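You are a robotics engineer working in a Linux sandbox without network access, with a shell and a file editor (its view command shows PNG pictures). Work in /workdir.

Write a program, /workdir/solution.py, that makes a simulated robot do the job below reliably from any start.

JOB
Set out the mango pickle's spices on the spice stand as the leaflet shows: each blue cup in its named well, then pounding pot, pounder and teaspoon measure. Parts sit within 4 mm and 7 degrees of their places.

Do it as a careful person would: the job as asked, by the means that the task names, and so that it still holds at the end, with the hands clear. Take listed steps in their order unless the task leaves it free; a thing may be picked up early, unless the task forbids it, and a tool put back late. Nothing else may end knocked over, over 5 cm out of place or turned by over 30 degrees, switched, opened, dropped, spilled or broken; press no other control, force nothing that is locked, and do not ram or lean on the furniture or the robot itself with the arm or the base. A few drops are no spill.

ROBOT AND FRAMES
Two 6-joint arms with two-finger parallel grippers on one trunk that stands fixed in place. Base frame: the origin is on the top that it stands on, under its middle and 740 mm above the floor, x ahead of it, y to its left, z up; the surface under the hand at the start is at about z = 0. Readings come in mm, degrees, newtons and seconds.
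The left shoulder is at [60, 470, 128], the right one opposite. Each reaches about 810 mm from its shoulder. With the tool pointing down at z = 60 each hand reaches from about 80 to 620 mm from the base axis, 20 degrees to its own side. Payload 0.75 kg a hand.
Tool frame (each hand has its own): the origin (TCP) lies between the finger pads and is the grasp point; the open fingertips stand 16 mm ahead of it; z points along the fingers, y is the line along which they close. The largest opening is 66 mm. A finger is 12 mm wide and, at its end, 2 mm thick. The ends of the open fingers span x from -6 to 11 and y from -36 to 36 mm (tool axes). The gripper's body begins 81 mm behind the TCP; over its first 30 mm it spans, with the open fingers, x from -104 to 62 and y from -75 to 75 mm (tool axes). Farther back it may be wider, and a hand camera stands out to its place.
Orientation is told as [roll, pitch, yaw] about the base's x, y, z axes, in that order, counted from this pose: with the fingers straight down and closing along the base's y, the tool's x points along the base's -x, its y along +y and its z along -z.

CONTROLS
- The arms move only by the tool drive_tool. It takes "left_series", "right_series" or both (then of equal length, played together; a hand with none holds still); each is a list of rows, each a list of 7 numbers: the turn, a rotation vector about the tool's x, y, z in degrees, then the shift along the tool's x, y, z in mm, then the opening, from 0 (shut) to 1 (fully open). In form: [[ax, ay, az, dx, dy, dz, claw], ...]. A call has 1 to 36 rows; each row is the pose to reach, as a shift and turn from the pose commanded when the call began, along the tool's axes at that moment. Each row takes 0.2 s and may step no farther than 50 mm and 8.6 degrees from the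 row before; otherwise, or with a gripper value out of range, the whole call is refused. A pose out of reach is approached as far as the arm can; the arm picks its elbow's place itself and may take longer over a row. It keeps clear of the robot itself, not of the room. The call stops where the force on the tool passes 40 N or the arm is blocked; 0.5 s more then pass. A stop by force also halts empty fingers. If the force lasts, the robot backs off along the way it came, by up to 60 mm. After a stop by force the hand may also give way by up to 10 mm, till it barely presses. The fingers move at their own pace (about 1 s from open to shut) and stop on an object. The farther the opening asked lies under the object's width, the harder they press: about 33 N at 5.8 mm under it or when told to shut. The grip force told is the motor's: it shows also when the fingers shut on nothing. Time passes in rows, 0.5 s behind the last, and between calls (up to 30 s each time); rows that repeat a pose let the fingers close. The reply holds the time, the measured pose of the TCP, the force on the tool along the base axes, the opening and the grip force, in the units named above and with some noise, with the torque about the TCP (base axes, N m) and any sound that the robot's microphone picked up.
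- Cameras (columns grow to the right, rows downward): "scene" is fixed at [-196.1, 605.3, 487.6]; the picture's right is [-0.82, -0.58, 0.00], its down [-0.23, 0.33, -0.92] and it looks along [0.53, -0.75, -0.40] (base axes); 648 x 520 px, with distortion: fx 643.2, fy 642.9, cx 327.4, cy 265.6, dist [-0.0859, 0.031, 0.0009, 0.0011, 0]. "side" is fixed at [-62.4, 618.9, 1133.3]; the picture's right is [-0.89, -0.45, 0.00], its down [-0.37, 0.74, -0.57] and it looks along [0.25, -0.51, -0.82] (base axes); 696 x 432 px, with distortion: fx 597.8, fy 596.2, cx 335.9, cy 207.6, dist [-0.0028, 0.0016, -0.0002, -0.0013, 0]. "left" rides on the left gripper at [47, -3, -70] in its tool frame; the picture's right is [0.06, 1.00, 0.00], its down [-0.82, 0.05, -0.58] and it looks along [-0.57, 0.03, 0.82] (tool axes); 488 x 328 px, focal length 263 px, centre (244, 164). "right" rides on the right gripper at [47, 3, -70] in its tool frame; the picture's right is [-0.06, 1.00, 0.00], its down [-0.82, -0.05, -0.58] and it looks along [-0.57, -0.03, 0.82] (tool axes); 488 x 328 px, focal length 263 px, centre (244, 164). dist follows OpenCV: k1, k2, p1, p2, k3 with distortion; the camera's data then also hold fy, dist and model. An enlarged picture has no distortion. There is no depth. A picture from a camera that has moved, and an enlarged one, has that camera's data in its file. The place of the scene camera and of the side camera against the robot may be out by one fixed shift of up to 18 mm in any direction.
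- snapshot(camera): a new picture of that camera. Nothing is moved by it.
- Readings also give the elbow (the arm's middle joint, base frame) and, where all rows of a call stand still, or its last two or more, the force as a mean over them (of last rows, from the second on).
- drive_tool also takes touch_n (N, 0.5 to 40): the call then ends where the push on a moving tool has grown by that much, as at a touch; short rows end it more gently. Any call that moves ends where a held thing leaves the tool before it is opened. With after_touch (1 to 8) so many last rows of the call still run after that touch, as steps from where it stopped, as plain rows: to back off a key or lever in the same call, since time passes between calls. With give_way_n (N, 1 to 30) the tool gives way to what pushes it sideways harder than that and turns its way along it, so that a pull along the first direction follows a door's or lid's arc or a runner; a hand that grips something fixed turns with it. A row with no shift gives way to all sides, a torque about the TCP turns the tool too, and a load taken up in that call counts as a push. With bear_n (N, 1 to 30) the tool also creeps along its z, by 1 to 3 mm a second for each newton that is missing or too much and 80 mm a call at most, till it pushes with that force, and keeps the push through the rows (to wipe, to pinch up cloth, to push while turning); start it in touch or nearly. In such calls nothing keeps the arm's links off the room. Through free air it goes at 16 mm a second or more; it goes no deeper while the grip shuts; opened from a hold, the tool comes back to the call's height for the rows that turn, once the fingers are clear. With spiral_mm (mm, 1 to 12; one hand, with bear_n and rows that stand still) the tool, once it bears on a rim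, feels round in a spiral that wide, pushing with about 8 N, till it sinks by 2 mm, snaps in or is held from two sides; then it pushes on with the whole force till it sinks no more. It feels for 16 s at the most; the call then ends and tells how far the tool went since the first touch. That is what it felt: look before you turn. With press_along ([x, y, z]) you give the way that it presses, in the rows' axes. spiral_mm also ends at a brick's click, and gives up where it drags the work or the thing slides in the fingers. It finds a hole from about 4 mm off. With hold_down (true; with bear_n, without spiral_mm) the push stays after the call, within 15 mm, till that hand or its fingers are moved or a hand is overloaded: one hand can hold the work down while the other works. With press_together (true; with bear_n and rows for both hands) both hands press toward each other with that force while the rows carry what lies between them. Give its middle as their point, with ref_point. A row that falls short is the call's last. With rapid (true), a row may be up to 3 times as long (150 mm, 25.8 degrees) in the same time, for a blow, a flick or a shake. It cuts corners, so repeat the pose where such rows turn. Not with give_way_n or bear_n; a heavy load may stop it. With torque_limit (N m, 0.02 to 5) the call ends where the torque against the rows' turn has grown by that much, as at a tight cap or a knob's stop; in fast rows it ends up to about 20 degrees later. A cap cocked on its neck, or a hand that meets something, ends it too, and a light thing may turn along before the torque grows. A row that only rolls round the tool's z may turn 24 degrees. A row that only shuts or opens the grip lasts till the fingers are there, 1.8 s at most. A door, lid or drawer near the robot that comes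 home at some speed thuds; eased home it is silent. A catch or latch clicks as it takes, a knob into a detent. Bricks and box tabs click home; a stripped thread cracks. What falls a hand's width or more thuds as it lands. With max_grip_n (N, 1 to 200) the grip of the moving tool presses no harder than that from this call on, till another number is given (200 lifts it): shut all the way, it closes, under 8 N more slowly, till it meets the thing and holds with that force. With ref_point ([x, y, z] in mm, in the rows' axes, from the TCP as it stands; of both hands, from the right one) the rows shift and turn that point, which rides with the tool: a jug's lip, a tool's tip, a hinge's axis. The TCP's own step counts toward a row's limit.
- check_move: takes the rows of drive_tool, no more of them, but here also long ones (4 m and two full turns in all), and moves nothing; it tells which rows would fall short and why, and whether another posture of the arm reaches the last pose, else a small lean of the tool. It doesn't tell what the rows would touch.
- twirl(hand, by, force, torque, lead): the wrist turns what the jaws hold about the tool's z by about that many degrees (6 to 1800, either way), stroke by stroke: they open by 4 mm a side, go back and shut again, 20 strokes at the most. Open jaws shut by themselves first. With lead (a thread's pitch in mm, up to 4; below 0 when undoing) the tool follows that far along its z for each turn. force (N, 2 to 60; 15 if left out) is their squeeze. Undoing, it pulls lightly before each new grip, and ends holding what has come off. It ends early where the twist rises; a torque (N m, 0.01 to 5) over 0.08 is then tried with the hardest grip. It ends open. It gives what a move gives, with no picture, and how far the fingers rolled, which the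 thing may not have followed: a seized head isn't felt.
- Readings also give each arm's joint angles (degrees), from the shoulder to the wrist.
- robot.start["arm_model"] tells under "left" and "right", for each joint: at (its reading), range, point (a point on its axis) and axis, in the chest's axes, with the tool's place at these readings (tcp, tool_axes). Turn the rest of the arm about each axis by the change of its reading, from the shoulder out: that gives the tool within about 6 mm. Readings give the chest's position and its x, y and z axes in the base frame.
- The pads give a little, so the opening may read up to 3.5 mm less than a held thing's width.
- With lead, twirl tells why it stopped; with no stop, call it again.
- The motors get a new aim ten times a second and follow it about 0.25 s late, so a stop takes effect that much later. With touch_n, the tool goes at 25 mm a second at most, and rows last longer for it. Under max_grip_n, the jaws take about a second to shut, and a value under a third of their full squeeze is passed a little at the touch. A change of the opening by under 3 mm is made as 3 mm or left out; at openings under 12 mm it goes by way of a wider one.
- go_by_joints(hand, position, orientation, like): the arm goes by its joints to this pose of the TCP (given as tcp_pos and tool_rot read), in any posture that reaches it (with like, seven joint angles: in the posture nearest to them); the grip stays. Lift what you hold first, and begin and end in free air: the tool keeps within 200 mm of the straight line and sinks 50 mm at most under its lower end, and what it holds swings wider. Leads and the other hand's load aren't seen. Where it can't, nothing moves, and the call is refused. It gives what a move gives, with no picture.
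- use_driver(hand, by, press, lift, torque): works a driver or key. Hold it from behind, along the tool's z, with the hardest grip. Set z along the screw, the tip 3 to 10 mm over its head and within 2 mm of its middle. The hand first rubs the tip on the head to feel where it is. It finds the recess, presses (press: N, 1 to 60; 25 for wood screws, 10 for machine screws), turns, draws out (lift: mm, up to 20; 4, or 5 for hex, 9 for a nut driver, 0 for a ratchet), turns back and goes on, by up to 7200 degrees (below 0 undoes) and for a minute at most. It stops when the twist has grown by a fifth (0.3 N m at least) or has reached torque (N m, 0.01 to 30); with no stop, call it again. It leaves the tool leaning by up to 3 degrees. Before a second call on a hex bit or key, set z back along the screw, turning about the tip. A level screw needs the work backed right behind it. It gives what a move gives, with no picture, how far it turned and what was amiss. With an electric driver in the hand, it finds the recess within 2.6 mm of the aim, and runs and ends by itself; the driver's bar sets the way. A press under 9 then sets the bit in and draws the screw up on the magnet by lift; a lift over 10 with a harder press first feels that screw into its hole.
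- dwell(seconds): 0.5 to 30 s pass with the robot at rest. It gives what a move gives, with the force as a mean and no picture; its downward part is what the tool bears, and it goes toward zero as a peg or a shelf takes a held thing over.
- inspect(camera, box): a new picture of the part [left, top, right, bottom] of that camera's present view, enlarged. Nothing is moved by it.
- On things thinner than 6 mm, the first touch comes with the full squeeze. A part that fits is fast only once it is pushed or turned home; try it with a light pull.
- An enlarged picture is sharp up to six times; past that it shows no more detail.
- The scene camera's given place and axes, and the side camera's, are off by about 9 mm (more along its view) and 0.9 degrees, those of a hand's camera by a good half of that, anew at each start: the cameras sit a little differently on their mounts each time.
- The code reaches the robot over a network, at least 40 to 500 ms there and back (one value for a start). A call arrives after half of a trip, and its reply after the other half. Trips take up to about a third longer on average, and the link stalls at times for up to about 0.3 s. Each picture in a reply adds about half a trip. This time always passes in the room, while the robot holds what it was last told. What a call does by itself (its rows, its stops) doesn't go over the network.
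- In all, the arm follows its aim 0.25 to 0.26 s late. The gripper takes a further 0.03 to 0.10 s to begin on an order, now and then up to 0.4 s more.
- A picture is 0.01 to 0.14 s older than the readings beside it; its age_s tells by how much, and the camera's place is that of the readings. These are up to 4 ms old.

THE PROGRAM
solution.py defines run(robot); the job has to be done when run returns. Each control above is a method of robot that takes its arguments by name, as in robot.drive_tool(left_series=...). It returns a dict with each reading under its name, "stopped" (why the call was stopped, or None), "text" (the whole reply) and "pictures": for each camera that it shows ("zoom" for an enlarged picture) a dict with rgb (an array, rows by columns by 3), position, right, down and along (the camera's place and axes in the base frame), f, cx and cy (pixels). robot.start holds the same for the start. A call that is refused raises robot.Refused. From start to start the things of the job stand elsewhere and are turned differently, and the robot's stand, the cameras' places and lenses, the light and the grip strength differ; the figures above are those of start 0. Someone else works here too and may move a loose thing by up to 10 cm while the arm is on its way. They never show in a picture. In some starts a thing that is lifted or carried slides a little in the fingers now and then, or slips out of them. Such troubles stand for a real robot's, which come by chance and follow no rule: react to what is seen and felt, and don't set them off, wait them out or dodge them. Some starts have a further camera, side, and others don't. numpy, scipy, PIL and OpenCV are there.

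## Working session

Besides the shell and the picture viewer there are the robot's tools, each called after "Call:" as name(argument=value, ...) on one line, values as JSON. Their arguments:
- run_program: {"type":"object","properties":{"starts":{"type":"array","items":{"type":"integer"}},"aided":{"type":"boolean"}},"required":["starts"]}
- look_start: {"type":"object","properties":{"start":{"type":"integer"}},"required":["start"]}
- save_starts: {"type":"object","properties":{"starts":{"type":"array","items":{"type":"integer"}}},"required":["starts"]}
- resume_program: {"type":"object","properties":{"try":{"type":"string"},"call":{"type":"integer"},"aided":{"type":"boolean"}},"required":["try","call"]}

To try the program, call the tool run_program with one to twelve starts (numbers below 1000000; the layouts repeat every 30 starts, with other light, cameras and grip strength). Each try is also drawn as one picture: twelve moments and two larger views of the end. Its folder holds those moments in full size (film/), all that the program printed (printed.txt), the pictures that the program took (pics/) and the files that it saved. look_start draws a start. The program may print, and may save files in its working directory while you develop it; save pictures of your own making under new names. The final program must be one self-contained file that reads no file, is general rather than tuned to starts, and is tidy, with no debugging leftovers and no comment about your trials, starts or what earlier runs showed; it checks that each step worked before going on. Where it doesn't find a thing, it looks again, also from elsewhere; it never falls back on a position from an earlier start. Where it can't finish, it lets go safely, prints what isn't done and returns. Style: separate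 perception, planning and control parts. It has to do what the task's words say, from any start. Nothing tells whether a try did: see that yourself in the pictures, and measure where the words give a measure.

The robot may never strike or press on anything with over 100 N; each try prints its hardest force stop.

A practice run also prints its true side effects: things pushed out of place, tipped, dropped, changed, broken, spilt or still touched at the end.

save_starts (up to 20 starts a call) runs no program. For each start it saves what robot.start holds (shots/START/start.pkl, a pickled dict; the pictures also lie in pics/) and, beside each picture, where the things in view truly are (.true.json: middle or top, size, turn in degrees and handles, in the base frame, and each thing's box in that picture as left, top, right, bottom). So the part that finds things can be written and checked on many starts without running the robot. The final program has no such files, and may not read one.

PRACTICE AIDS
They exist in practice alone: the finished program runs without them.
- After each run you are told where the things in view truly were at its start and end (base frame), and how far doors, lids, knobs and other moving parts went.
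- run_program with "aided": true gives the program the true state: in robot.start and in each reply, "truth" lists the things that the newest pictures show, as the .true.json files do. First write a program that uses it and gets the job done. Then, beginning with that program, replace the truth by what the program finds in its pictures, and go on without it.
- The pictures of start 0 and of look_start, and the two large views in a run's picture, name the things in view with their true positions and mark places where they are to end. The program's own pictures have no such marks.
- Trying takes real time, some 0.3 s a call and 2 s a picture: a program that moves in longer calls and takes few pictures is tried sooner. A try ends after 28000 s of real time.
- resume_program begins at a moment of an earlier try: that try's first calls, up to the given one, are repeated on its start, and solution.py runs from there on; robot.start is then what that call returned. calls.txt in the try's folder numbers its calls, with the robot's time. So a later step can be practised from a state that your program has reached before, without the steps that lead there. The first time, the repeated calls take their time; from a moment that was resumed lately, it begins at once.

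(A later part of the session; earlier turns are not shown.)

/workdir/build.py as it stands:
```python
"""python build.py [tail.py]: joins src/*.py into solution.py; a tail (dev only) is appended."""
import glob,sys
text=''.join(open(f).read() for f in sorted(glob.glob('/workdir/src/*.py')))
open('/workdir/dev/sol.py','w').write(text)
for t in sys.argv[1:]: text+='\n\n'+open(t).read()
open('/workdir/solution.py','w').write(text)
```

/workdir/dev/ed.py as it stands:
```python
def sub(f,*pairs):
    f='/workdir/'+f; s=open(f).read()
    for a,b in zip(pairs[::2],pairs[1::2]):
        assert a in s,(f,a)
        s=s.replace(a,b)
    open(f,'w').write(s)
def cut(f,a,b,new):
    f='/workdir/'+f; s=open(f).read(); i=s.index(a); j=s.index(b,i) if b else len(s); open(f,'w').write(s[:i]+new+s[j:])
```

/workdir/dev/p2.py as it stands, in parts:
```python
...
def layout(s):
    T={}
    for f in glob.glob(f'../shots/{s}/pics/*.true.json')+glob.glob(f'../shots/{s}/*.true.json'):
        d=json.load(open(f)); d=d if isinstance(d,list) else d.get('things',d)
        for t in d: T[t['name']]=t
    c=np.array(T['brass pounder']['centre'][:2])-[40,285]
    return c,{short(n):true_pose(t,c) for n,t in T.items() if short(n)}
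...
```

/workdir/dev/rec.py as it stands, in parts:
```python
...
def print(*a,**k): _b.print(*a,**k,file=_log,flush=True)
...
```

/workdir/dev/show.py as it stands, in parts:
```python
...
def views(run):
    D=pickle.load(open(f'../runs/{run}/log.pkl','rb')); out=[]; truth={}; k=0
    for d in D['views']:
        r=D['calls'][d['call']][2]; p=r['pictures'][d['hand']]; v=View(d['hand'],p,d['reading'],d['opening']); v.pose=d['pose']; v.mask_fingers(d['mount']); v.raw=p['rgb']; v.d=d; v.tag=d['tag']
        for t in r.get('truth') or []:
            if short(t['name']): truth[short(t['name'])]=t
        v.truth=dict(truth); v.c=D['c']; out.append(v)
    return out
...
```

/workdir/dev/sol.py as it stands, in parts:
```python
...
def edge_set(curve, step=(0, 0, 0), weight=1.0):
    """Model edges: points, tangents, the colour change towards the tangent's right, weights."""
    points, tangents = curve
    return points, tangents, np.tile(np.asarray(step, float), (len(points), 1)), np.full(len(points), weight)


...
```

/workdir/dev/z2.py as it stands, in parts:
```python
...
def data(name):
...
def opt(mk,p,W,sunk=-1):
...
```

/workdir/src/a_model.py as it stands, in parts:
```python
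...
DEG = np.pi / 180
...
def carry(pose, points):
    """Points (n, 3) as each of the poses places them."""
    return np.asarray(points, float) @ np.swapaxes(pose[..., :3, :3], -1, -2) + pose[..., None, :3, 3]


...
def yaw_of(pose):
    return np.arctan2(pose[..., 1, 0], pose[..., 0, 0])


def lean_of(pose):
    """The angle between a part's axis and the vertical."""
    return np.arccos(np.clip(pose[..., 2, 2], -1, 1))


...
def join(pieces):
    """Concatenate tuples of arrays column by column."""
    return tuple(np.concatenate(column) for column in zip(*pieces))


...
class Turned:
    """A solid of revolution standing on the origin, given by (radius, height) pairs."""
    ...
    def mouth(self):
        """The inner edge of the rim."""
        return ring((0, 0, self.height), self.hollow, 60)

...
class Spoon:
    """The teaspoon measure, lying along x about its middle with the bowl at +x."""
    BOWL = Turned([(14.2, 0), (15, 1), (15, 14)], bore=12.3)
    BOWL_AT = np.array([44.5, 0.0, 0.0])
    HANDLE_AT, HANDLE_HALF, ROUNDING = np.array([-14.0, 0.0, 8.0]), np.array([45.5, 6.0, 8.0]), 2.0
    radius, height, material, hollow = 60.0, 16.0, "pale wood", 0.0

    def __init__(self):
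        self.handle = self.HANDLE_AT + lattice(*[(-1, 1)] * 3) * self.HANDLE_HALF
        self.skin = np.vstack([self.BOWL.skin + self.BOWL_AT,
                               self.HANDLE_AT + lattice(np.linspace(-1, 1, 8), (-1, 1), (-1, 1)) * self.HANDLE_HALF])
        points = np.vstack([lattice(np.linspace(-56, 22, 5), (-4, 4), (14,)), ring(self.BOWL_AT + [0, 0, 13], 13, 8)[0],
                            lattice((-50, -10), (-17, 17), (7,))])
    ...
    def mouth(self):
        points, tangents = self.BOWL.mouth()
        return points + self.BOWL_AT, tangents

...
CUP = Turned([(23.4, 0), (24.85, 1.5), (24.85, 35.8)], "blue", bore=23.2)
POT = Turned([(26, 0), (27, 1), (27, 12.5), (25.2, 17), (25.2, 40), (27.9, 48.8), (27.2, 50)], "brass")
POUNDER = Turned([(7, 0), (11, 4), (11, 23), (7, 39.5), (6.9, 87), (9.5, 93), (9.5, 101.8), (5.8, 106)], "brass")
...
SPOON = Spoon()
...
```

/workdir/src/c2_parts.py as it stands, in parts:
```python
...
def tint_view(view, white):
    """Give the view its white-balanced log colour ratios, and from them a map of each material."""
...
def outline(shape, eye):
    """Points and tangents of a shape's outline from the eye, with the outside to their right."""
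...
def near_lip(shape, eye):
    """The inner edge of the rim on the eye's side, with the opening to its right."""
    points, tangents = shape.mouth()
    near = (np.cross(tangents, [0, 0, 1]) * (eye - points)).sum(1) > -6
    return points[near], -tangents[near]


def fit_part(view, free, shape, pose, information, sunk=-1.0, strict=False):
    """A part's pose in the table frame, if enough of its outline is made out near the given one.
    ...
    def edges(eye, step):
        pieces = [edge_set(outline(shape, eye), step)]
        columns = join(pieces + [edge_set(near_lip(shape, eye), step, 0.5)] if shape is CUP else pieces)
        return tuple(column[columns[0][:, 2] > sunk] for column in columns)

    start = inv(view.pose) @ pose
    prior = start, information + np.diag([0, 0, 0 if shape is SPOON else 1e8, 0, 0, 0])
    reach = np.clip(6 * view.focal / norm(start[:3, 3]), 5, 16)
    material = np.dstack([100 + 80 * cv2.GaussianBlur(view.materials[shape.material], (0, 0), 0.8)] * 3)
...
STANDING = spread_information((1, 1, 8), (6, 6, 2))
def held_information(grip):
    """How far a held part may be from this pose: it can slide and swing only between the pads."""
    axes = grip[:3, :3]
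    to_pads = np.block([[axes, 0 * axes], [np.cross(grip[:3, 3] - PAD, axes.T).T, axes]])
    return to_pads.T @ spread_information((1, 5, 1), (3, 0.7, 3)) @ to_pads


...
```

View /workdir/start0/pics/000_side.png

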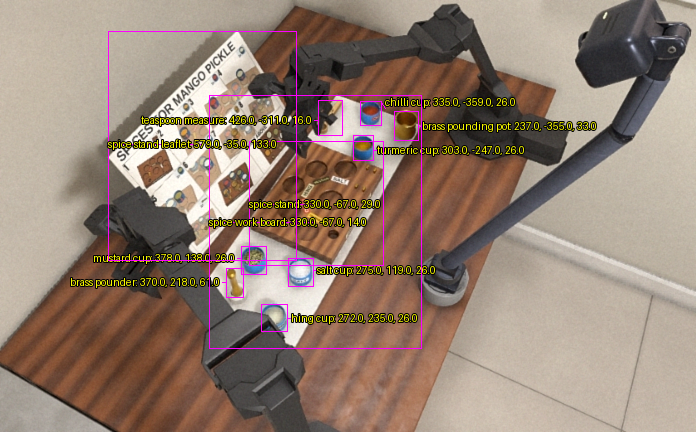

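```bash
cd /workdir && python - <<'E'
import sys; sys.path.insert(0,'dev')
from ed import *
sub('src/a_model.py','BOWL = Turned([(14.2, 0), (15, 1), (15, 14)], bore=12.3)','BOWL = Turned([(14.2, 0), (15, 1), (15, 16)], bore=12.45)',
 'np.array([45.5, 6.0, 8.0]), 2.0','np.array([45.5, 6.0, 8.0]), 1.3')
E
python build.py && cd dev && cat data.py && cat > z3.py <<'E'
from z2 import *
def mk(p): return Turned([(p[0]-1,0),(p[0],1),(p[0],p[1]),(p[2],p[3]),(p[2],p[4]),(p[5],p[6]),(p[5]-p[7],50)],'brass')
opt(mk,[27,12.5,25.2,17,40,27.9,48.8,.7],data('pot'))
E
python z3.py
```

```text
from sol import *
import pickle,glob,time,sys
from mosaic import mosaic
np.set_printoptions(linewidth=220,suppress=True,precision=2)
RUNS=['007_start0']+[f'010_start{s}' for s in(1,3,5,7)]+[f'011_start{s}' for s in(2,20,26,44,71,109)]
def short(n):
    r=[k for k in ORDER if k in n.replace('pounding','')]; return r[0] if r else None
def true_pose(t,c):
    n=short(t['name']); return upright((*(np.array(t['centre'][:2])-c),t['foot_top_z'][0]),(t['yaw']+(180 if n=='spoon' else 90))*DEG)
def load(run):
    D=pickle.load(open(f'../runs/{run}/log.pkl','rb')); alls=[t for _,_,r in [(0,0,D['start'])]+D['calls'] for t in r.get('truth') or []]
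    c=np.array([t for t in alls if t['name']=='brass pounder'][0]['centre'][:2])-[40,285]
    truth={}
    for t in alls[::-1]:
        if short(t['name']): truth[short(t['name'])]=true_pose(t,c)
    out=[]
    for d in D['views']:
        r=D['calls'][d['call']][2]; p=r['pictures'][d['hand']]; v=View(d['hand'],p,d['reading'],d['opening']); v.pose=d['pose']; v.mask_fingers(d['mount'])
        for t in r['truth']:
            if short(t['name']): truth[short(t['name'])]=true_pose(t,c)
        v.truth=dict(truth); v.tag=d['tag']; v.raw=p['rgb']; v.ok=d['ok']; out.append(v)
    return out
def dots(im,uv,col,k=1,r=1):
    for u in uv:
        if abs(u).max()<2000: cv2.circle(im,tuple(np.round((u+.5)*k-.5).astype(int)),r,col,-1)
def load_tinted(run):
    V=load(run)
    for h in HANDS:
        w=np.median(np.vstack([board_colours(v) for v in V if v.hand==h]),0)
        for v in V:
            if v.hand==h: tint_view(v,w)
    return V
[ 0.05 -1.28  1.38] [-0.54 -0.58  0.41] 0.8138979610232955
0.8290861573277233 [27.  12.5 25.2 17.  41.  27.9 49.3  0.7]
0.8613868729434067 [27.   12.25 24.95 16.75 41.   27.9  49.55  0.7 ]
0.8898250099093352 [27.   11.25 24.95 16.   41.   27.9  49.3   0.7 ]
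0.8941106649932551 [27.   11.25 24.95 16.   41.   28.02 49.18  0.7 ]
[ 0.03 -1.28  1.34] [-0.53 -0.57  0.37] 
```

```bash
cd /workdir && grep -n -A14 "== spoon" runs/013_start0/log.txt | cut -c1-230; grep -n -A14 "== spoon" runs/013_start3/log.txt | cut -c1-230; grep -n -A14 "== spoon" runs/013_start26/log.txt | cut -c1-230;  grep -n -A14 "== pounder" runs/013_start26/log.txt | cut -c1-230
```

```text
136:== spoon
137- pick right spoon tool [90.1 0. 0. ]
138- 95 c381 r pick reg 8/1.0 n8 w36.1 S [ 95.9 -244.0 6.7] yaw 89.4 lean 0.0 | err [-0.1 0.0 -1.3] z 8.0 yaw 90 tilt 0
139- 96 c387 r pick reg 5/0.8 n8 w36.1 S [ 95.8 -244.0 10.4] yaw 89.6 lean 0.0 | err [-0.2 -0.0 2.4] z 8.0 yaw 90 tilt 0
140- held 11.5 17.7
141- put [-78. -66.5 38. ] tool [90. 0. 0.]
142- 97 c392 r align reg 6/1.0 n8 w11.5 S [-79.0 -66.6 60.0] yaw 89.7 lean 4.3 pad [-0.7 0.2 1.6] | err [-0.9 1.0 0.9] z 59.0 yaw 90 tilt 0
143- 98 c398 r align reg 6/1.0 n8 w11.5 S [-78.0 -66.2 55.1] yaw 90.1 lean 1.1 pad [-0.9 0.2 1.8] | err [-1.0 0.9 1.1] z 51.0 yaw 91 tilt 3
144- 99 c400 r put reg 6/1.0 n8 w11.5 S [-77.8 -64.5 45.8] yaw 89.8 lean 9.0 pad [-2.2 0.2 -1.1] | err [ 0.2 2.8 -0.3] z 40.0 yaw 90 tilt 6
145-100 c402 r align reg 9/1.0 n8 w11.5 S [-77.4 -67.6 58.1] yaw 90.0 lean 1.0 pad [-2.1 0.2 -1.4] | err [-0.4 2.5 1.1] z 54.0 yaw 91 tilt 3
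146-101 c408 r align reg 9/1.0 n8 w11.5 S [-77.0 -65.9 54.8 ] yaw 90.3 lean 0.1 pad [-2.3 0.2 -1.2] | err [-0.0 2.1 0.8 ] z 50.0 yaw 91 tilt 4
147-102 c414 r align reg 7/1.0 n8 w11.5 S [-78.1 -67.1 54.7] yaw 90.0 lean 0.1 pad [-2.4 0.2 -1.2] | err [-0.1 2.9 0.7] z 50.0 yaw 91 tilt 4
148-103 c416 r put reg 6/1.0 n8 w11.5 S [-77.6 -64.3 44.0] yaw 89.7 lean 9.1 pad [-5.2 0.4 -2.9 ] | err [-0.6 6.0 -2.1 ] z 39.0 yaw 90 tilt 6
149-104 c418 r align reg 8/1.0 n8 w11.5 S [-77.0 -68.7 59.7] yaw 89.7 lean 0.3 pad [-3.3 0.4 -4.4] | err [-0.0 3.3 -0.3] z 56.0 yaw 90 tilt 4
150-105 c421 r align reg 10/1.0 n8 w11.5 S [-77.9 -67.4 55.3] yaw 90.1 lean 0.0 pad [-2.7 0.4 -4.7] | err [0.1 2.6 0.3] z 52.0 yaw 91 tilt 4
143:== spoon
144- pick right spoon tool [89.0 0. 0. ]
145-101 c375 r pick reg 8/0.8 n8 w35.3 S [ 95.2 -245.0 7.6 ] yaw 89.9 lean 0.0 | err [-0.8 -0.0 -0.4 ] z 8.0 yaw 90 tilt 0
146-102 c380 r pick reg 6/1.0 n8 w35.3 S [ 95.1 -244.9 7.8] yaw 90.0 lean 0.0 | err [-0.9 0.1 -0.2] z 8.0 yaw 90 tilt 0
147- held 11.5 16.0
148- put [-78. -66.5 38. ] tool [90. 0. 0.]
149-103 c384 r align reg 7/1.0 n8 w11.5 S [-74.8 -62.9 65.8] yaw 89.2 lean 4.0 pad [-3.1 0.1 -2.5] | err [0.1 2.6 0.7] z 64.0 yaw 89 tilt 1
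150-104 c386 r align reg 11/1.0 n8 w11.5 S [-78.2 -66.7 55.2] yaw 90.1 lean 0.0 pad [-3.0 0.0 -2.4] | err [-0.2 2.3 1.2 ] z 50.0 yaw 90 tilt 4
151-105 c388 r put reg 8/1.0 n8 w11.5 S [-78.1 -65.2 41.2 ] yaw 90.2 lean 3.9 pad [-4.0 0.1 -2.1] | err [-0.1 3.4 1.2] z 40.0 yaw 90 tilt 0
152-106 c390 r align reg 10/1.0 n8 w11.5 S [-77.9 -66.1 58.5] yaw 90.2 lean 0.4 pad [-3.4 0.1 -2.4] | err [-0.0 2.9 1.5] z 53.0 yaw 90 tilt 4
153-107 c396 r align reg 10/1.0 n8 w11.5 S [-77.1 -66.7 55.1] yaw 90.0 lean 0.2 pad [-3.6 0.1 -2.2] | err [-0.2 2.3 1.1] z 50.0 yaw 90 tilt 4
154-108 c402 r align reg 10/1.0 n8 w11.5 S [-76.8 -66.0 55.3] yaw 90.0 lean 0.2 pad [-3.7 0.1 -2.3] | err [0.1 3.0 1.3] z 50.0 yaw 90 tilt 4
155-109 c405 r align reg 9/1.0 n8 w11.5 S [-78.2 -66.4 55.4] yaw 90.1 lean 0.2 pad [-3.7 0.1 -2.4] | err [-0.2 2.7 1.4] z 50.0 yaw 90 tilt 4
156-110 c407 r put reg 10/1.0 n8 w11.5 S [-78.2 -65.3 40.8] yaw 90.0 lean 3.8 pad [-4.6 0.1 -1.9] | err [-0.2 3.2 0.7] z 40.0 yaw 90 tilt 0
157-111 c410 r let_go reg 18/1.0 n8 w21.3 S [-78.1 -65.7 41.9 ] yaw 90.1 lean 4.8 | err [-0.1 3.0 1.8] z 40.0 yaw 90 tilt 0
150:== spoon
151- pick right spoon tool [88.5 0. 0. ]
152-107 c367 r pick reg 8/1.0 n8 w36.0 S [ 96.0 -244.6 9.4] yaw 89.9 lean 3.6 | err [-0.0 -0.1 1.3] z 8.0 yaw 90 tilt 0
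153-108 c373 r pick reg 6/1.0 n8 w36.0 S [ 95.9 -244.0 9.8] yaw 90.0 lean 4.0 | err [-0.1 0.6 1.8] z 8.0 yaw 90 tilt 0
154- held 11.6 16.8
155- put [-78. -66.5 38. ] tool [90. 0. 0.]
156-109 c377 r align reg 26/1.0 n8 w11.6 S [-78.3 -61.4 64.6] yaw 89.8 lean 0.4 pad [-2.8 -0.1 -2.0] | err [-0.3 1.6 0.6] z 60.0 yaw 90 tilt 4
157-110 c382 r align reg 8/1.0 n8 w11.6 S [-78.1 -67.0 54.9] yaw 90.1 lean 0.3 pad [-2.6 -0.1 -2.2] | err [-0.1 1.0 0.9] z 50.0 yaw 90 tilt 4
158-111 c384 r put reg 6/1.0 n8 w11.6 S [-77.0 -65.3 40.7] yaw 90.0 lean 3.8 pad [-3.5 -0.1 -1.9] | err [-0.1 2.2 0.7] z 40.0 yaw 90 tilt 0
159-112 c387 r let_go reg 18/1.0 n8 w21.6 S [-77.4 -65.7 40.9] yaw 90.1 lean 4.6 | err [-0.5 1.9 0.8 ] z 40.0 yaw 90 tilt 0
138:== pounder
139- pick left pounder tool [-10.0 0. 0. ]
140- 99 c332 l pick reg 10/1.0 n8 w43.4 S [ 40.2 286.0 6.2] yaw -0.0 lean 0.0 | err [ 0.2 1.0 -1.8] z 8.0 yaw 0 tilt 0
141-100 c337 l pick reg 6/1.0 n8 w43.4 S [ 40.1 285.7 5.7] yaw -0.0 lean 0.0 | err [ 0.1 0.7 -2.3] z 8.0 yaw 0 tilt 0
142- held 18.2 32.7
143- put [-78. 78. 14.] tool [-10.0 0. 0. ]
144-101 c342 l align reg 43/0.9 n8 w18.2 S [-73.7 78.4 52.2] yaw 0.1 lean 0.8 pad [-1.0 -0.1 -1.1] | err [-0.3 0.0 -1.8] z 54.0 yaw 0 tilt 1
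145-102 c348 l align reg 36/0.9 n8 w18.2 S [-77.6 78.9 42.2] yaw -0.1 lean 0.3 pad [-1.0 -0.0 -1.1] | err [ 0.2 -0.2 -1.8 ] z 44.0 yaw 0 tilt 0
146-103 c354 l align reg 36/0.9 n8 w18.2 S [-77.3 79.0 43.1 ] yaw 0.1 lean 0.3 pad [-1.0 -0.0 -1.1] | err [-0.5 -0.1 -1.9 ] z 45.0 yaw 0 tilt 0
147-104 c356 l align reg 36/0.9 n8 w18.2 S [-78.5 78.0 43.7] yaw 0.2 lean 0.2 pad [-0.5 -0.1 -1.6] | err [-0.7 -0.0 -1.3] z 45.0 yaw 0 tilt 0
148-105 c358 l put reg 32/0.9 n8 w18.4 S [-77.5 77.7 16.7] yaw 0.1 lean 0.3 pad [-0.9 -0.0 -1.3] | err [ 0.3 -0.2 -1.3] z 18.0 yaw 0 tilt 0
149-106 c361 l let_go reg 73/0.9 n8 w29.2 S [-78.1 78.1 15.9 ] yaw 0.1 lean 0.0 | err [-0.1 0.1 -2.1 ] z 18.0 yaw 0 tilt 0
150-== spoon
151- pick right spoon tool [88.5 0. 0. ]
152-107 c367 r pick reg 8/1.0 n8 w36.0 S [ 96.0 -244.6 9.4] yaw 89.9 lean 3.6 | err [-0.0 -0.1 1.3] z 8.0 yaw 90 tilt 0
```

```bash
cd /workdir && python - <<'E'
import sys; sys.path.insert(0,'dev')
from ed import *
sub('src/a_model.py','POT = Turned([(26, 0), (27, 1), (27, 12.5), (25.2, 17), (25.2, 40), (27.9, 48.8), (27.2, 50)], "brass")','POT = Turned([(26, 0), (27, 1), (27, 11.5), (25, 16), (25, 41), (28, 49.2), (27.3, 50)], "brass")')
sub('src/c2_parts.py','''        pieces = [edge_set(outline(shape, eye), step)]
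        columns = join(pieces + [edge_set(near_lip(shape, eye), step, 0.5)] if shape is CUP else pieces)
''','''        pieces = [edge_set(outline(shape, eye), step)]
        if shape is CUP:
            pieces.append(edge_set(near_lip(shape, eye), step, 0.5))
        elif shape is SPOON and not any(step):
            pieces.append(edge_set(shape.mouth(), (1, 1, 1), 0.5))
        columns = join(pieces)
''')
E
python build.py && cd dev && cat > s1.py <<'E'
from p2 import *
for s in range(30):
    c,P=layout(s); print(s,c,{n:(P[n][:2,3].round().tolist(),round(yaw_of(P[n])/DEG)) for n in('spoon','pot') if n in P})
E
python s1.py
cat > s2.py <<'E'
from show import *
for run in sys.argv[1:]:
  V=views(run); ims=[]
  for i,v in enumerate(V):
    if v.d['name']!='spoon': continue
    tint_view(v,v.d['white']); b=[x for x in v.d['before'] if x[0]=='spoon']
    if not b: continue
    _,pose,grip=b[0]
    if grip is not None: pose=v.d['tool']@grip
    p=fit_part(v,v.free,SPOON,pose,held_information(grip) if grip is not None else STANDING)
    t=v.truth['spoon']; q=fit_part.last[3]
    print(run,i,v.tag,p is not None,np.array(fit_part.last[:3]),'err',carry(q,[(0,0,8)])[0]-t['centre']+np.r_[v.c,0],'lean %.1f'%(lean_of(q)/DEG),'true',t['tilt'])
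E
python s2.py 013_start0 013_start3 013_start26 013_start13
```

```text
0 [330. -67.] {'spoon': ([96.0, -244.0], 90), 'pot': ([-93.0, -288.0], 57)}
1 [330. -67.] {'spoon': ([115.0, -299.0], -11), 'pot': ([58.0, -206.0], -130)}
2 [280. -17.] {'spoon': ([96.0, -245.0], 90), 'pot': ([-115.0, -304.0], -124)}
3 [180. -17.] {'spoon': ([96.0, -245.0], 90), 'pot': ([20.0, -205.0], 0)}
4 [180. -17.] {'spoon': ([76.0, -227.0], -90), 'pot': ([-97.0, -281.0], -86)}
5 [180. -17.] {'spoon': ([96.0, -245.0], 90), 'pot': ([-21.0, -192.0], 17)}
6 [330. -67.] {'spoon': ([95.0, -287.0], -99), 'pot': ([23.0, -228.0], 178)}
7 [180. -17.] {'spoon': ([96.0, -245.0], 90), 'pot': ([17.0, -222.0], 92)}
8 [230. -17.] {'spoon': ([62.0, -299.0], 163), 'pot': ([-20.0, -216.0], 81)}
9 [330. -67.] {'spoon': ([96.0, -244.0], 90), 'pot': ([19.0, -297.0], 12)}
10 [180. -17.] {'spoon': ([96.0, -245.0], 90), 'pot': ([20.0, -205.0], 0)}
11 [180. -17.] {'spoon': ([96.0, -245.0], 90), 'pot': ([20.0, -205.0], 0)}
12 [180. -17.] {'spoon': ([96.0, -245.0], 90), 'pot': ([7.0, -286.0], -144)}
13 [180. -17.] {'spoon': ([96.0, -245.0], 90), 'pot': ([20.0, -205.0], 0)}
14 [330. -67.] {'spoon': ([96.0, -245.0], 90), 'pot': ([20.0, -205.0], 0)}
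15 [180. -17.] {'spoon': ([97.0, -254.0], 90), 'pot': ([20.0, -205.0], 0)}
16 [180. -17.] {'spoon': ([96.0, -245.0], 90), 'pot': ([28.0, -226.0], 11)}
17 [330. -67.] {'spoon': ([119.0, -293.0], 23), 'pot': ([-15.0, -241.0], 22)}
18 [180. -17.] {'spoon': ([96.0, -245.0], 90), 'pot': ([-106.0, -193.0], 157)}
19 [180. -17.] {'spoon': ([96.0, -245.0], 90), 'pot': ([-20.0, -200.0], 126)}
20 [180. -17.] {'spoon': ([96.0, -245.0], 90), 'pot': ([20.0, -205.0], 0)}
21 [180. -17.] {'spoon': ([117.0, -297.0], 2), 'pot': ([20.0, -205.0], 0)}
22 [180. -17.] {'spoon': ([96.0, -245.0], 90), 'pot': ([-39.0, -197.0], 74)}
23 [180. -17.] {'spoon': ([96.0, -245.0], 90), 'pot': ([20.0, -205.0], 0)}
24 [280. -67.] {'spoon': ([96.0, -245.0], 90), 'pot': ([-60.0, -205.0], -97)}
25 [180. -17.] {'spoon': ([-106.0, -297.0], 169), 'pot': ([78.0, -200.0], 69)}
26 [180. -17.] {'spoon': ([96.0, -244.0], 90), 'pot': ([-49.0, -206.0], 151)}
27 [330. -67.] {'spoon': ([95.0, -294.0], 176), 'pot': ([92.0, -207.0], -144)}
28 [330. -67.] {'spoon': ([96.0, -269.0], 89), 'pot': ([20.0, -205.0], 0)}
29 [180. -17.] {'spoon': ([96.0, -244.0], 90), 'pot': ([-17.0, -298.0], -79)}
013_start0 95 pick True [0.99 0.86 0.93] err [ 0.08 -0.64  0.02] lean 0.6 true 0
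013_start0 96 pick True [0.98 0.89 0.93] err [-0.13 -1.44  0.55] lean 0.6 true 0
013_start0 97 align True [0.94 0.85 0.6 ] err [-0.78 -0.11 -1.04] lean 1.7 true 0
013_start0 98 align True [0.94 0.9  0.58] err [-0.93 -0.63 -0.6 ] lean 1.8 true 3
013_start0 99 put True [0.92 0.82 0.58] err [ 0.41  3.11 -2.34] lean 7.3 true 6
013_start0 100 align True [0.89 0.82 0.57] err [-0.31  2.37 -0.68] lean 1.0 true 3
013_start0 101 align True [0.86 0.87 0.57] err [ 0.13  2.92 -0.99] lean 1.5 true 4
013_start0 102 align True [0.84 0.86 0.57] err [ 0.08  3.61 -1.13] lean 1.5 true 4
013_start0 103 put True [0.82 0.61 0.51] err [-0.32  5.81 -3.63] lean 7.4 true 6
013_start0 104 align True [0.86 0.76 0.51] err [ 0.47  5.49 -2.06] lean 1.2 true 4
013_start0 105 align True [0.74 0.73 0.5 ] err [ 0.53  4.4  -1.48] lean 1.0 true 4
013_start0 106 align True [0.83 0.72 0.53] err [ 0.78  5.54 -1.62] lean 1.1 true 4
013_start0 107 align True [0.81 0.77 0.51] err [ 0.25  4.78 -1.69] lean 1.0 true 4
013_start0 108 put True [0.75 0.54 0.53] err [ 0.18  5.26 -1.33] lean 1.3 true 7
013_start0 109 let_go False [0.52 0.34 0.61] err [ 0.47  5.62 -3.43] lean 0.3 true 29
013_start0 110 pick False [0.58 0.39 0.78] err [ 1.29  1.55 -3.12] lean 0.3 true 29
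013_start0 111 pick False [0.6  0.4  0.85] err [ 1.22  1.64 -3.09] lean 0.3 true 29
013_start0 112 pick False [0.63 0.34 0.8 ] err [ 1.19 -1.   -2.6 ] lean 0.4 true 29
013_start0 113 pick False [0.61 0.29 0.88] err [ 0.92  1.06 -2.51] lean 1.0 true 29
013_start0 114 pick False [0.6  0.35 0.87] err [ 1.23  2.61 -4.04] lean 0.4 true 29
013_start0 115 pick False [0.58 0.41 0.77] err [ 1.15  1.93 -3.5 ] lean 0.5 true 29
013_start0 116 pick False [0.64 0.31 0.86] err [ 1.19  4.13 -4.56] lean 1.1 true 29
013_start3 101 pick True [0.95 0.87 0.89] err [-0.67 -0.31 -0.93] lean 0.6 true 0
013_start3 102 pick True [1.   0.84 0.94] err [-0.84 -0.17 -1.39] lean 0.5 true 0
013_start3 103 align True [0.92 0.73 0.62] err [ 0.17  3.01 -1.1 ] lean 2.3 true 1
013_start3 104 align True [0.97 0.76 0.58] err [-0.19  2.23 -0.49] lean 1.9 true 4
013_start3 105 put True [0.74 0.77 0.6 ] err [-0.05  4.21 -0.71] lean 2.4 true 0
013_start3 106 align True [0.81 0.73 0.6 ] err [ 0.13  4.04 -0.51] lean 1.8 true 4
013_start3 107 align True [0.93 0.75 0.58] err [-0.12  2.8  -0.72] lean 1.7 true 4
013_start3 108 align True [0.9  0.74 0.58] err [ 0.18  3.62 -0.56] lean 1.7 true 4
013_start3 109 align True [0.84 0.74 0.58] err [-0.17  3.21 -0.5 ] lean 1.7 true 4
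013_start3 110 put True [0.66 0.72 0.57] err [-0.18  3.43 -0.94] lean 2.1 true 0
013_start3 111 let_go True [0.71 0.82 0.87] err [-0.04  3.06 -0.2 ] lean 2.8 true 0
013_start26 107 pick True [0.99 0.88 0.92] err [ 0.03 -0.76 -0.73] lean 0.9 true 0
013_start26 108 pick True [1.   0.77 0.92] err [-0.1  -0.11  0.02] lean 1.7 true 0
013_start26 109 align True [0.85 0.81 0.59] err [-0.32  2.2  -1.36] lean 2.0 true 4
013_start26 110 align True [0.92 0.8  0.62] err [-0.13  1.77 -1.08] lean 1.5 true 4
013_start26 111 put True [0.84 0.78 0.62] err [-0.12  1.65 -0.95] lean 1.8 true 0
013_start26 112 let_go True [0.83 0.89 0.88] err [-0.47  1.91 -1.08] lean 2.6 true 0
013_start13 71 pick True [0.99 0.81 0.95] err [-0.49  0.52 -0.73] lean 0.9 true 0
013_start13 72 pick True [0.88 0.78 0.96] err [-0.6   0.99 -1.27] lean 0.2 true 0
013_start13 73 align True [0.93 0.84 0.54] err [-0.29  0.36 -0.6 ] lean 0.4 true 0
013_start13 74 align True [0.76 0.86 0.53] err [-0.09  0.52 -1.68] lean 3.2 true 4
013_start13 75 put True [0.84 0.82 0.55] err [-0.44  0.44 -0.91] lean 0.6 true 0
013_start13 76 align True [0.73 0.7  0.61] err [ 0.43  3.07 -1.03] lean 1.2 true 3
013_start13 77 align True [0.82 0.76 0.6 ] err [ 0.02  3.22 -0.75] lean 1.8 true 4
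013_start13 78 put True [0.77 0.84 0.53] err [-0.1   0.43 -1.24] lean 0.5 true 0
013_start13 79 let_go True [0.78 0.81 0.89] err [-0.18  1.5  -1.39] lean 2.0 true 0
```

```bash
cd /workdir/dev && python show.py 013_start3 101,102,103,104,105,111
```

```text
(no output)
```

View /workdir/view/a.jpg

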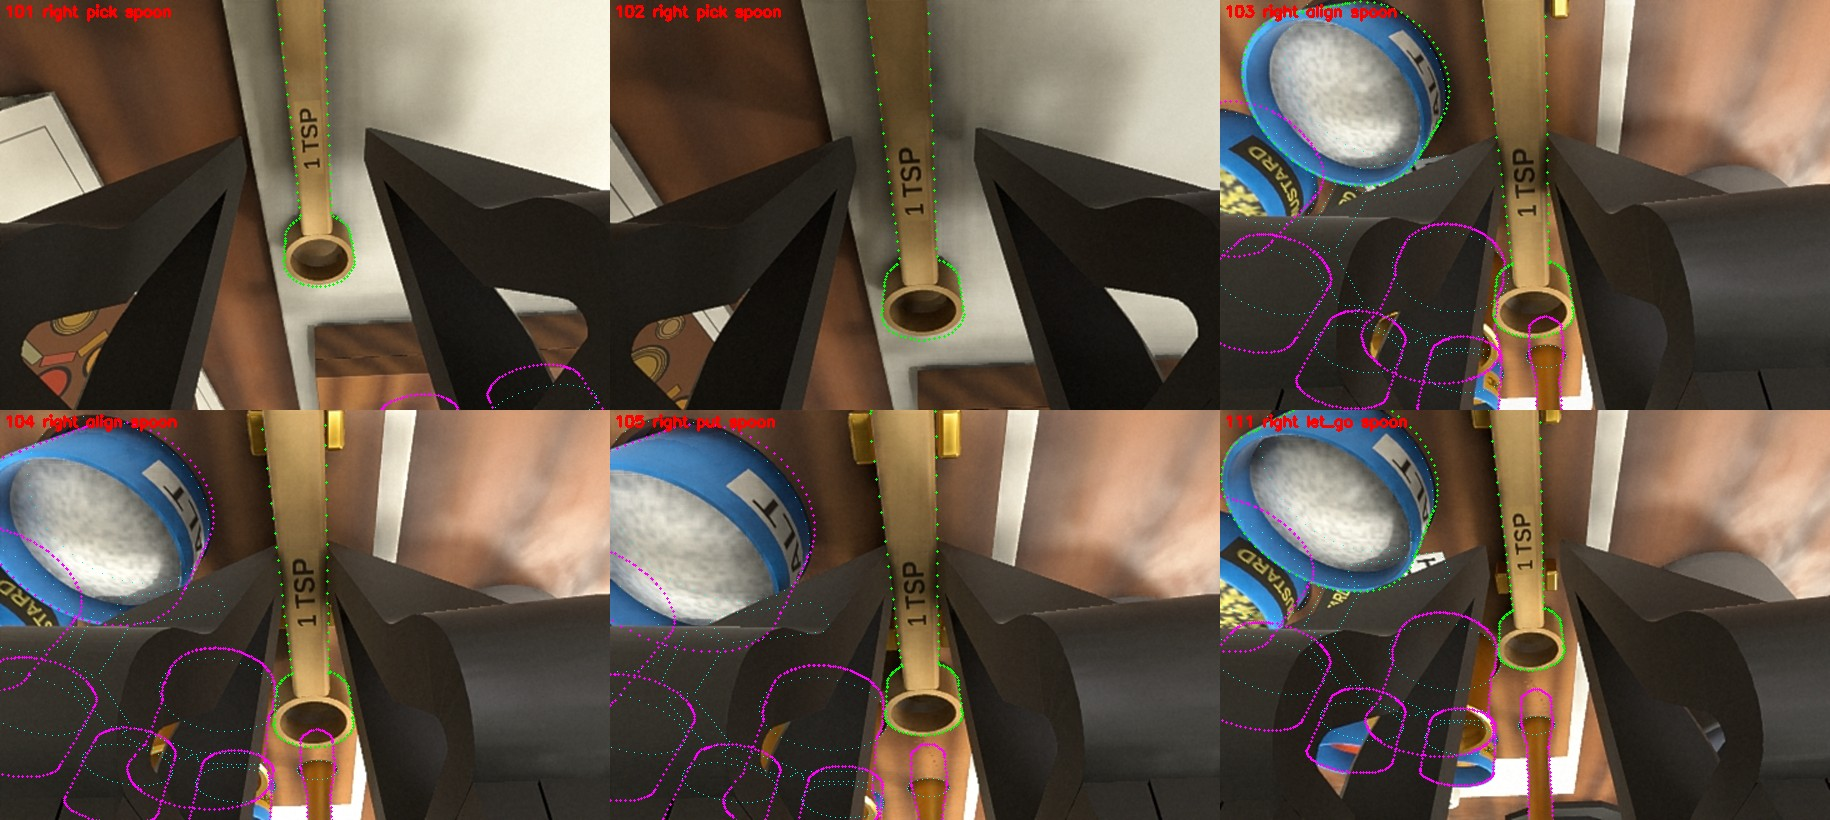

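```bash
cd /workdir/dev && cat > s3.py <<'E'
from show import *
for run in ('013_start8','013_start27'):
    V=views(run); v=V[-1]
    for n,p,g,s in v.d['after']:
        if n=='spoon': print(run,p[:3,3],yaw_of(p)/DEG,lean_of(p)/DEG,v.truth['spoon']['centre'],v.c)
E
python s3.py; cat > z4.py <<'E'
from z2 import *
def mk(p): return Turned([(7,0),(p[0],4),(p[0],p[1]),(p[2],p[3]),(p[2],p[4]),(p[5],p[6]),(p[5],p[7]),(p[8],106)],'brass')
W=data('pounder'); print(len(W))
opt(mk,[11,23,7,39.5,87,9.5,93,101.8,5.8],W,22)
E
python z4.py; tail -30 z1.py
```

```text
013_start8 [  63.5  -299.5     5.43] 162.95289815491205 0.0 [292.0, -316.0, 16.0] [230. -17.]
013_start27 [  94.46 -296.59    3.87] 176.10688845646936 0.0 [425.0, -361.0, 16.0] [330. -67.]
4
[1.09 0.76 0.91] [0.91 0.78 0.54] [0.73 0.02 0.32] [0.75 0.92 0.02] 0.8035194753292944
0.839232557615075 [ 11.5  24.    7.   39.5  87.5   9.5  93.  101.8   5.8]
0.8424434167574586 [ 11.75  24.     7.    39.75  87.5    9.5   93.   101.8    5.8 ]
0.8424434167574586 [ 11.75  24.     7.    39.75  87.5    9.5   93.   101.8    5.8 ]
0.8469861508746894 [ 11.75  24.12   7.    39.63  87.5    9.5   93.   101.8    5.8 ]
[0.69 0.98 0.97] [0.25 1.03 0.43] [0.01 0.38 0.4 ] [ 0.35  1.13 -0.03] from show import *
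ims=[]
for run in('014_start8','014_start0'):
    V=views(run); D=pickle.load(open(f'../runs/{run}/log.pkl','rb'))
    for i,z in D['Z']:
        v=V[i]; pic=D['calls'][v.d['call']][2]['pictures'][v.hand]
        if run=='014_start0' and v.d['name']!='spoon': continue
        w=View(v.hand,z,v.reading,66); w.pose=v.pose@inv(nominal_mount(pic,v.reading))@nominal_mount(z,v.reading)
        n=v.d['name']; p=[a[1] for a in v.d['after'] if a[0]==n][0]; im=z['rgb'].copy()
        dots(im,w.pixels(carry(p,outline(SHAPES[n],(inv(p)@w.pose)[:3,3])[0])),(255,0,255),1,1)
        k=460/max(im.shape); im=cv2.resize(im,None,fx=k,fy=k,interpolation=cv2.INTER_AREA); c=np.zeros((460,460,3),np.uint8); c[:im.shape[0],:im.shape[1]]=im[:460,:460]; ims.append(c)
for v in views('014_start8')[-3:-2]:
    im=v.raw.copy(); im[v.free==0]//=2; im[v.free==0,0]+=80; c=np.zeros((488,488,3),np.uint8); c[:328]=im; ims.append(c)
mosaic(ims,4,'../view/a.jpg',460)
```

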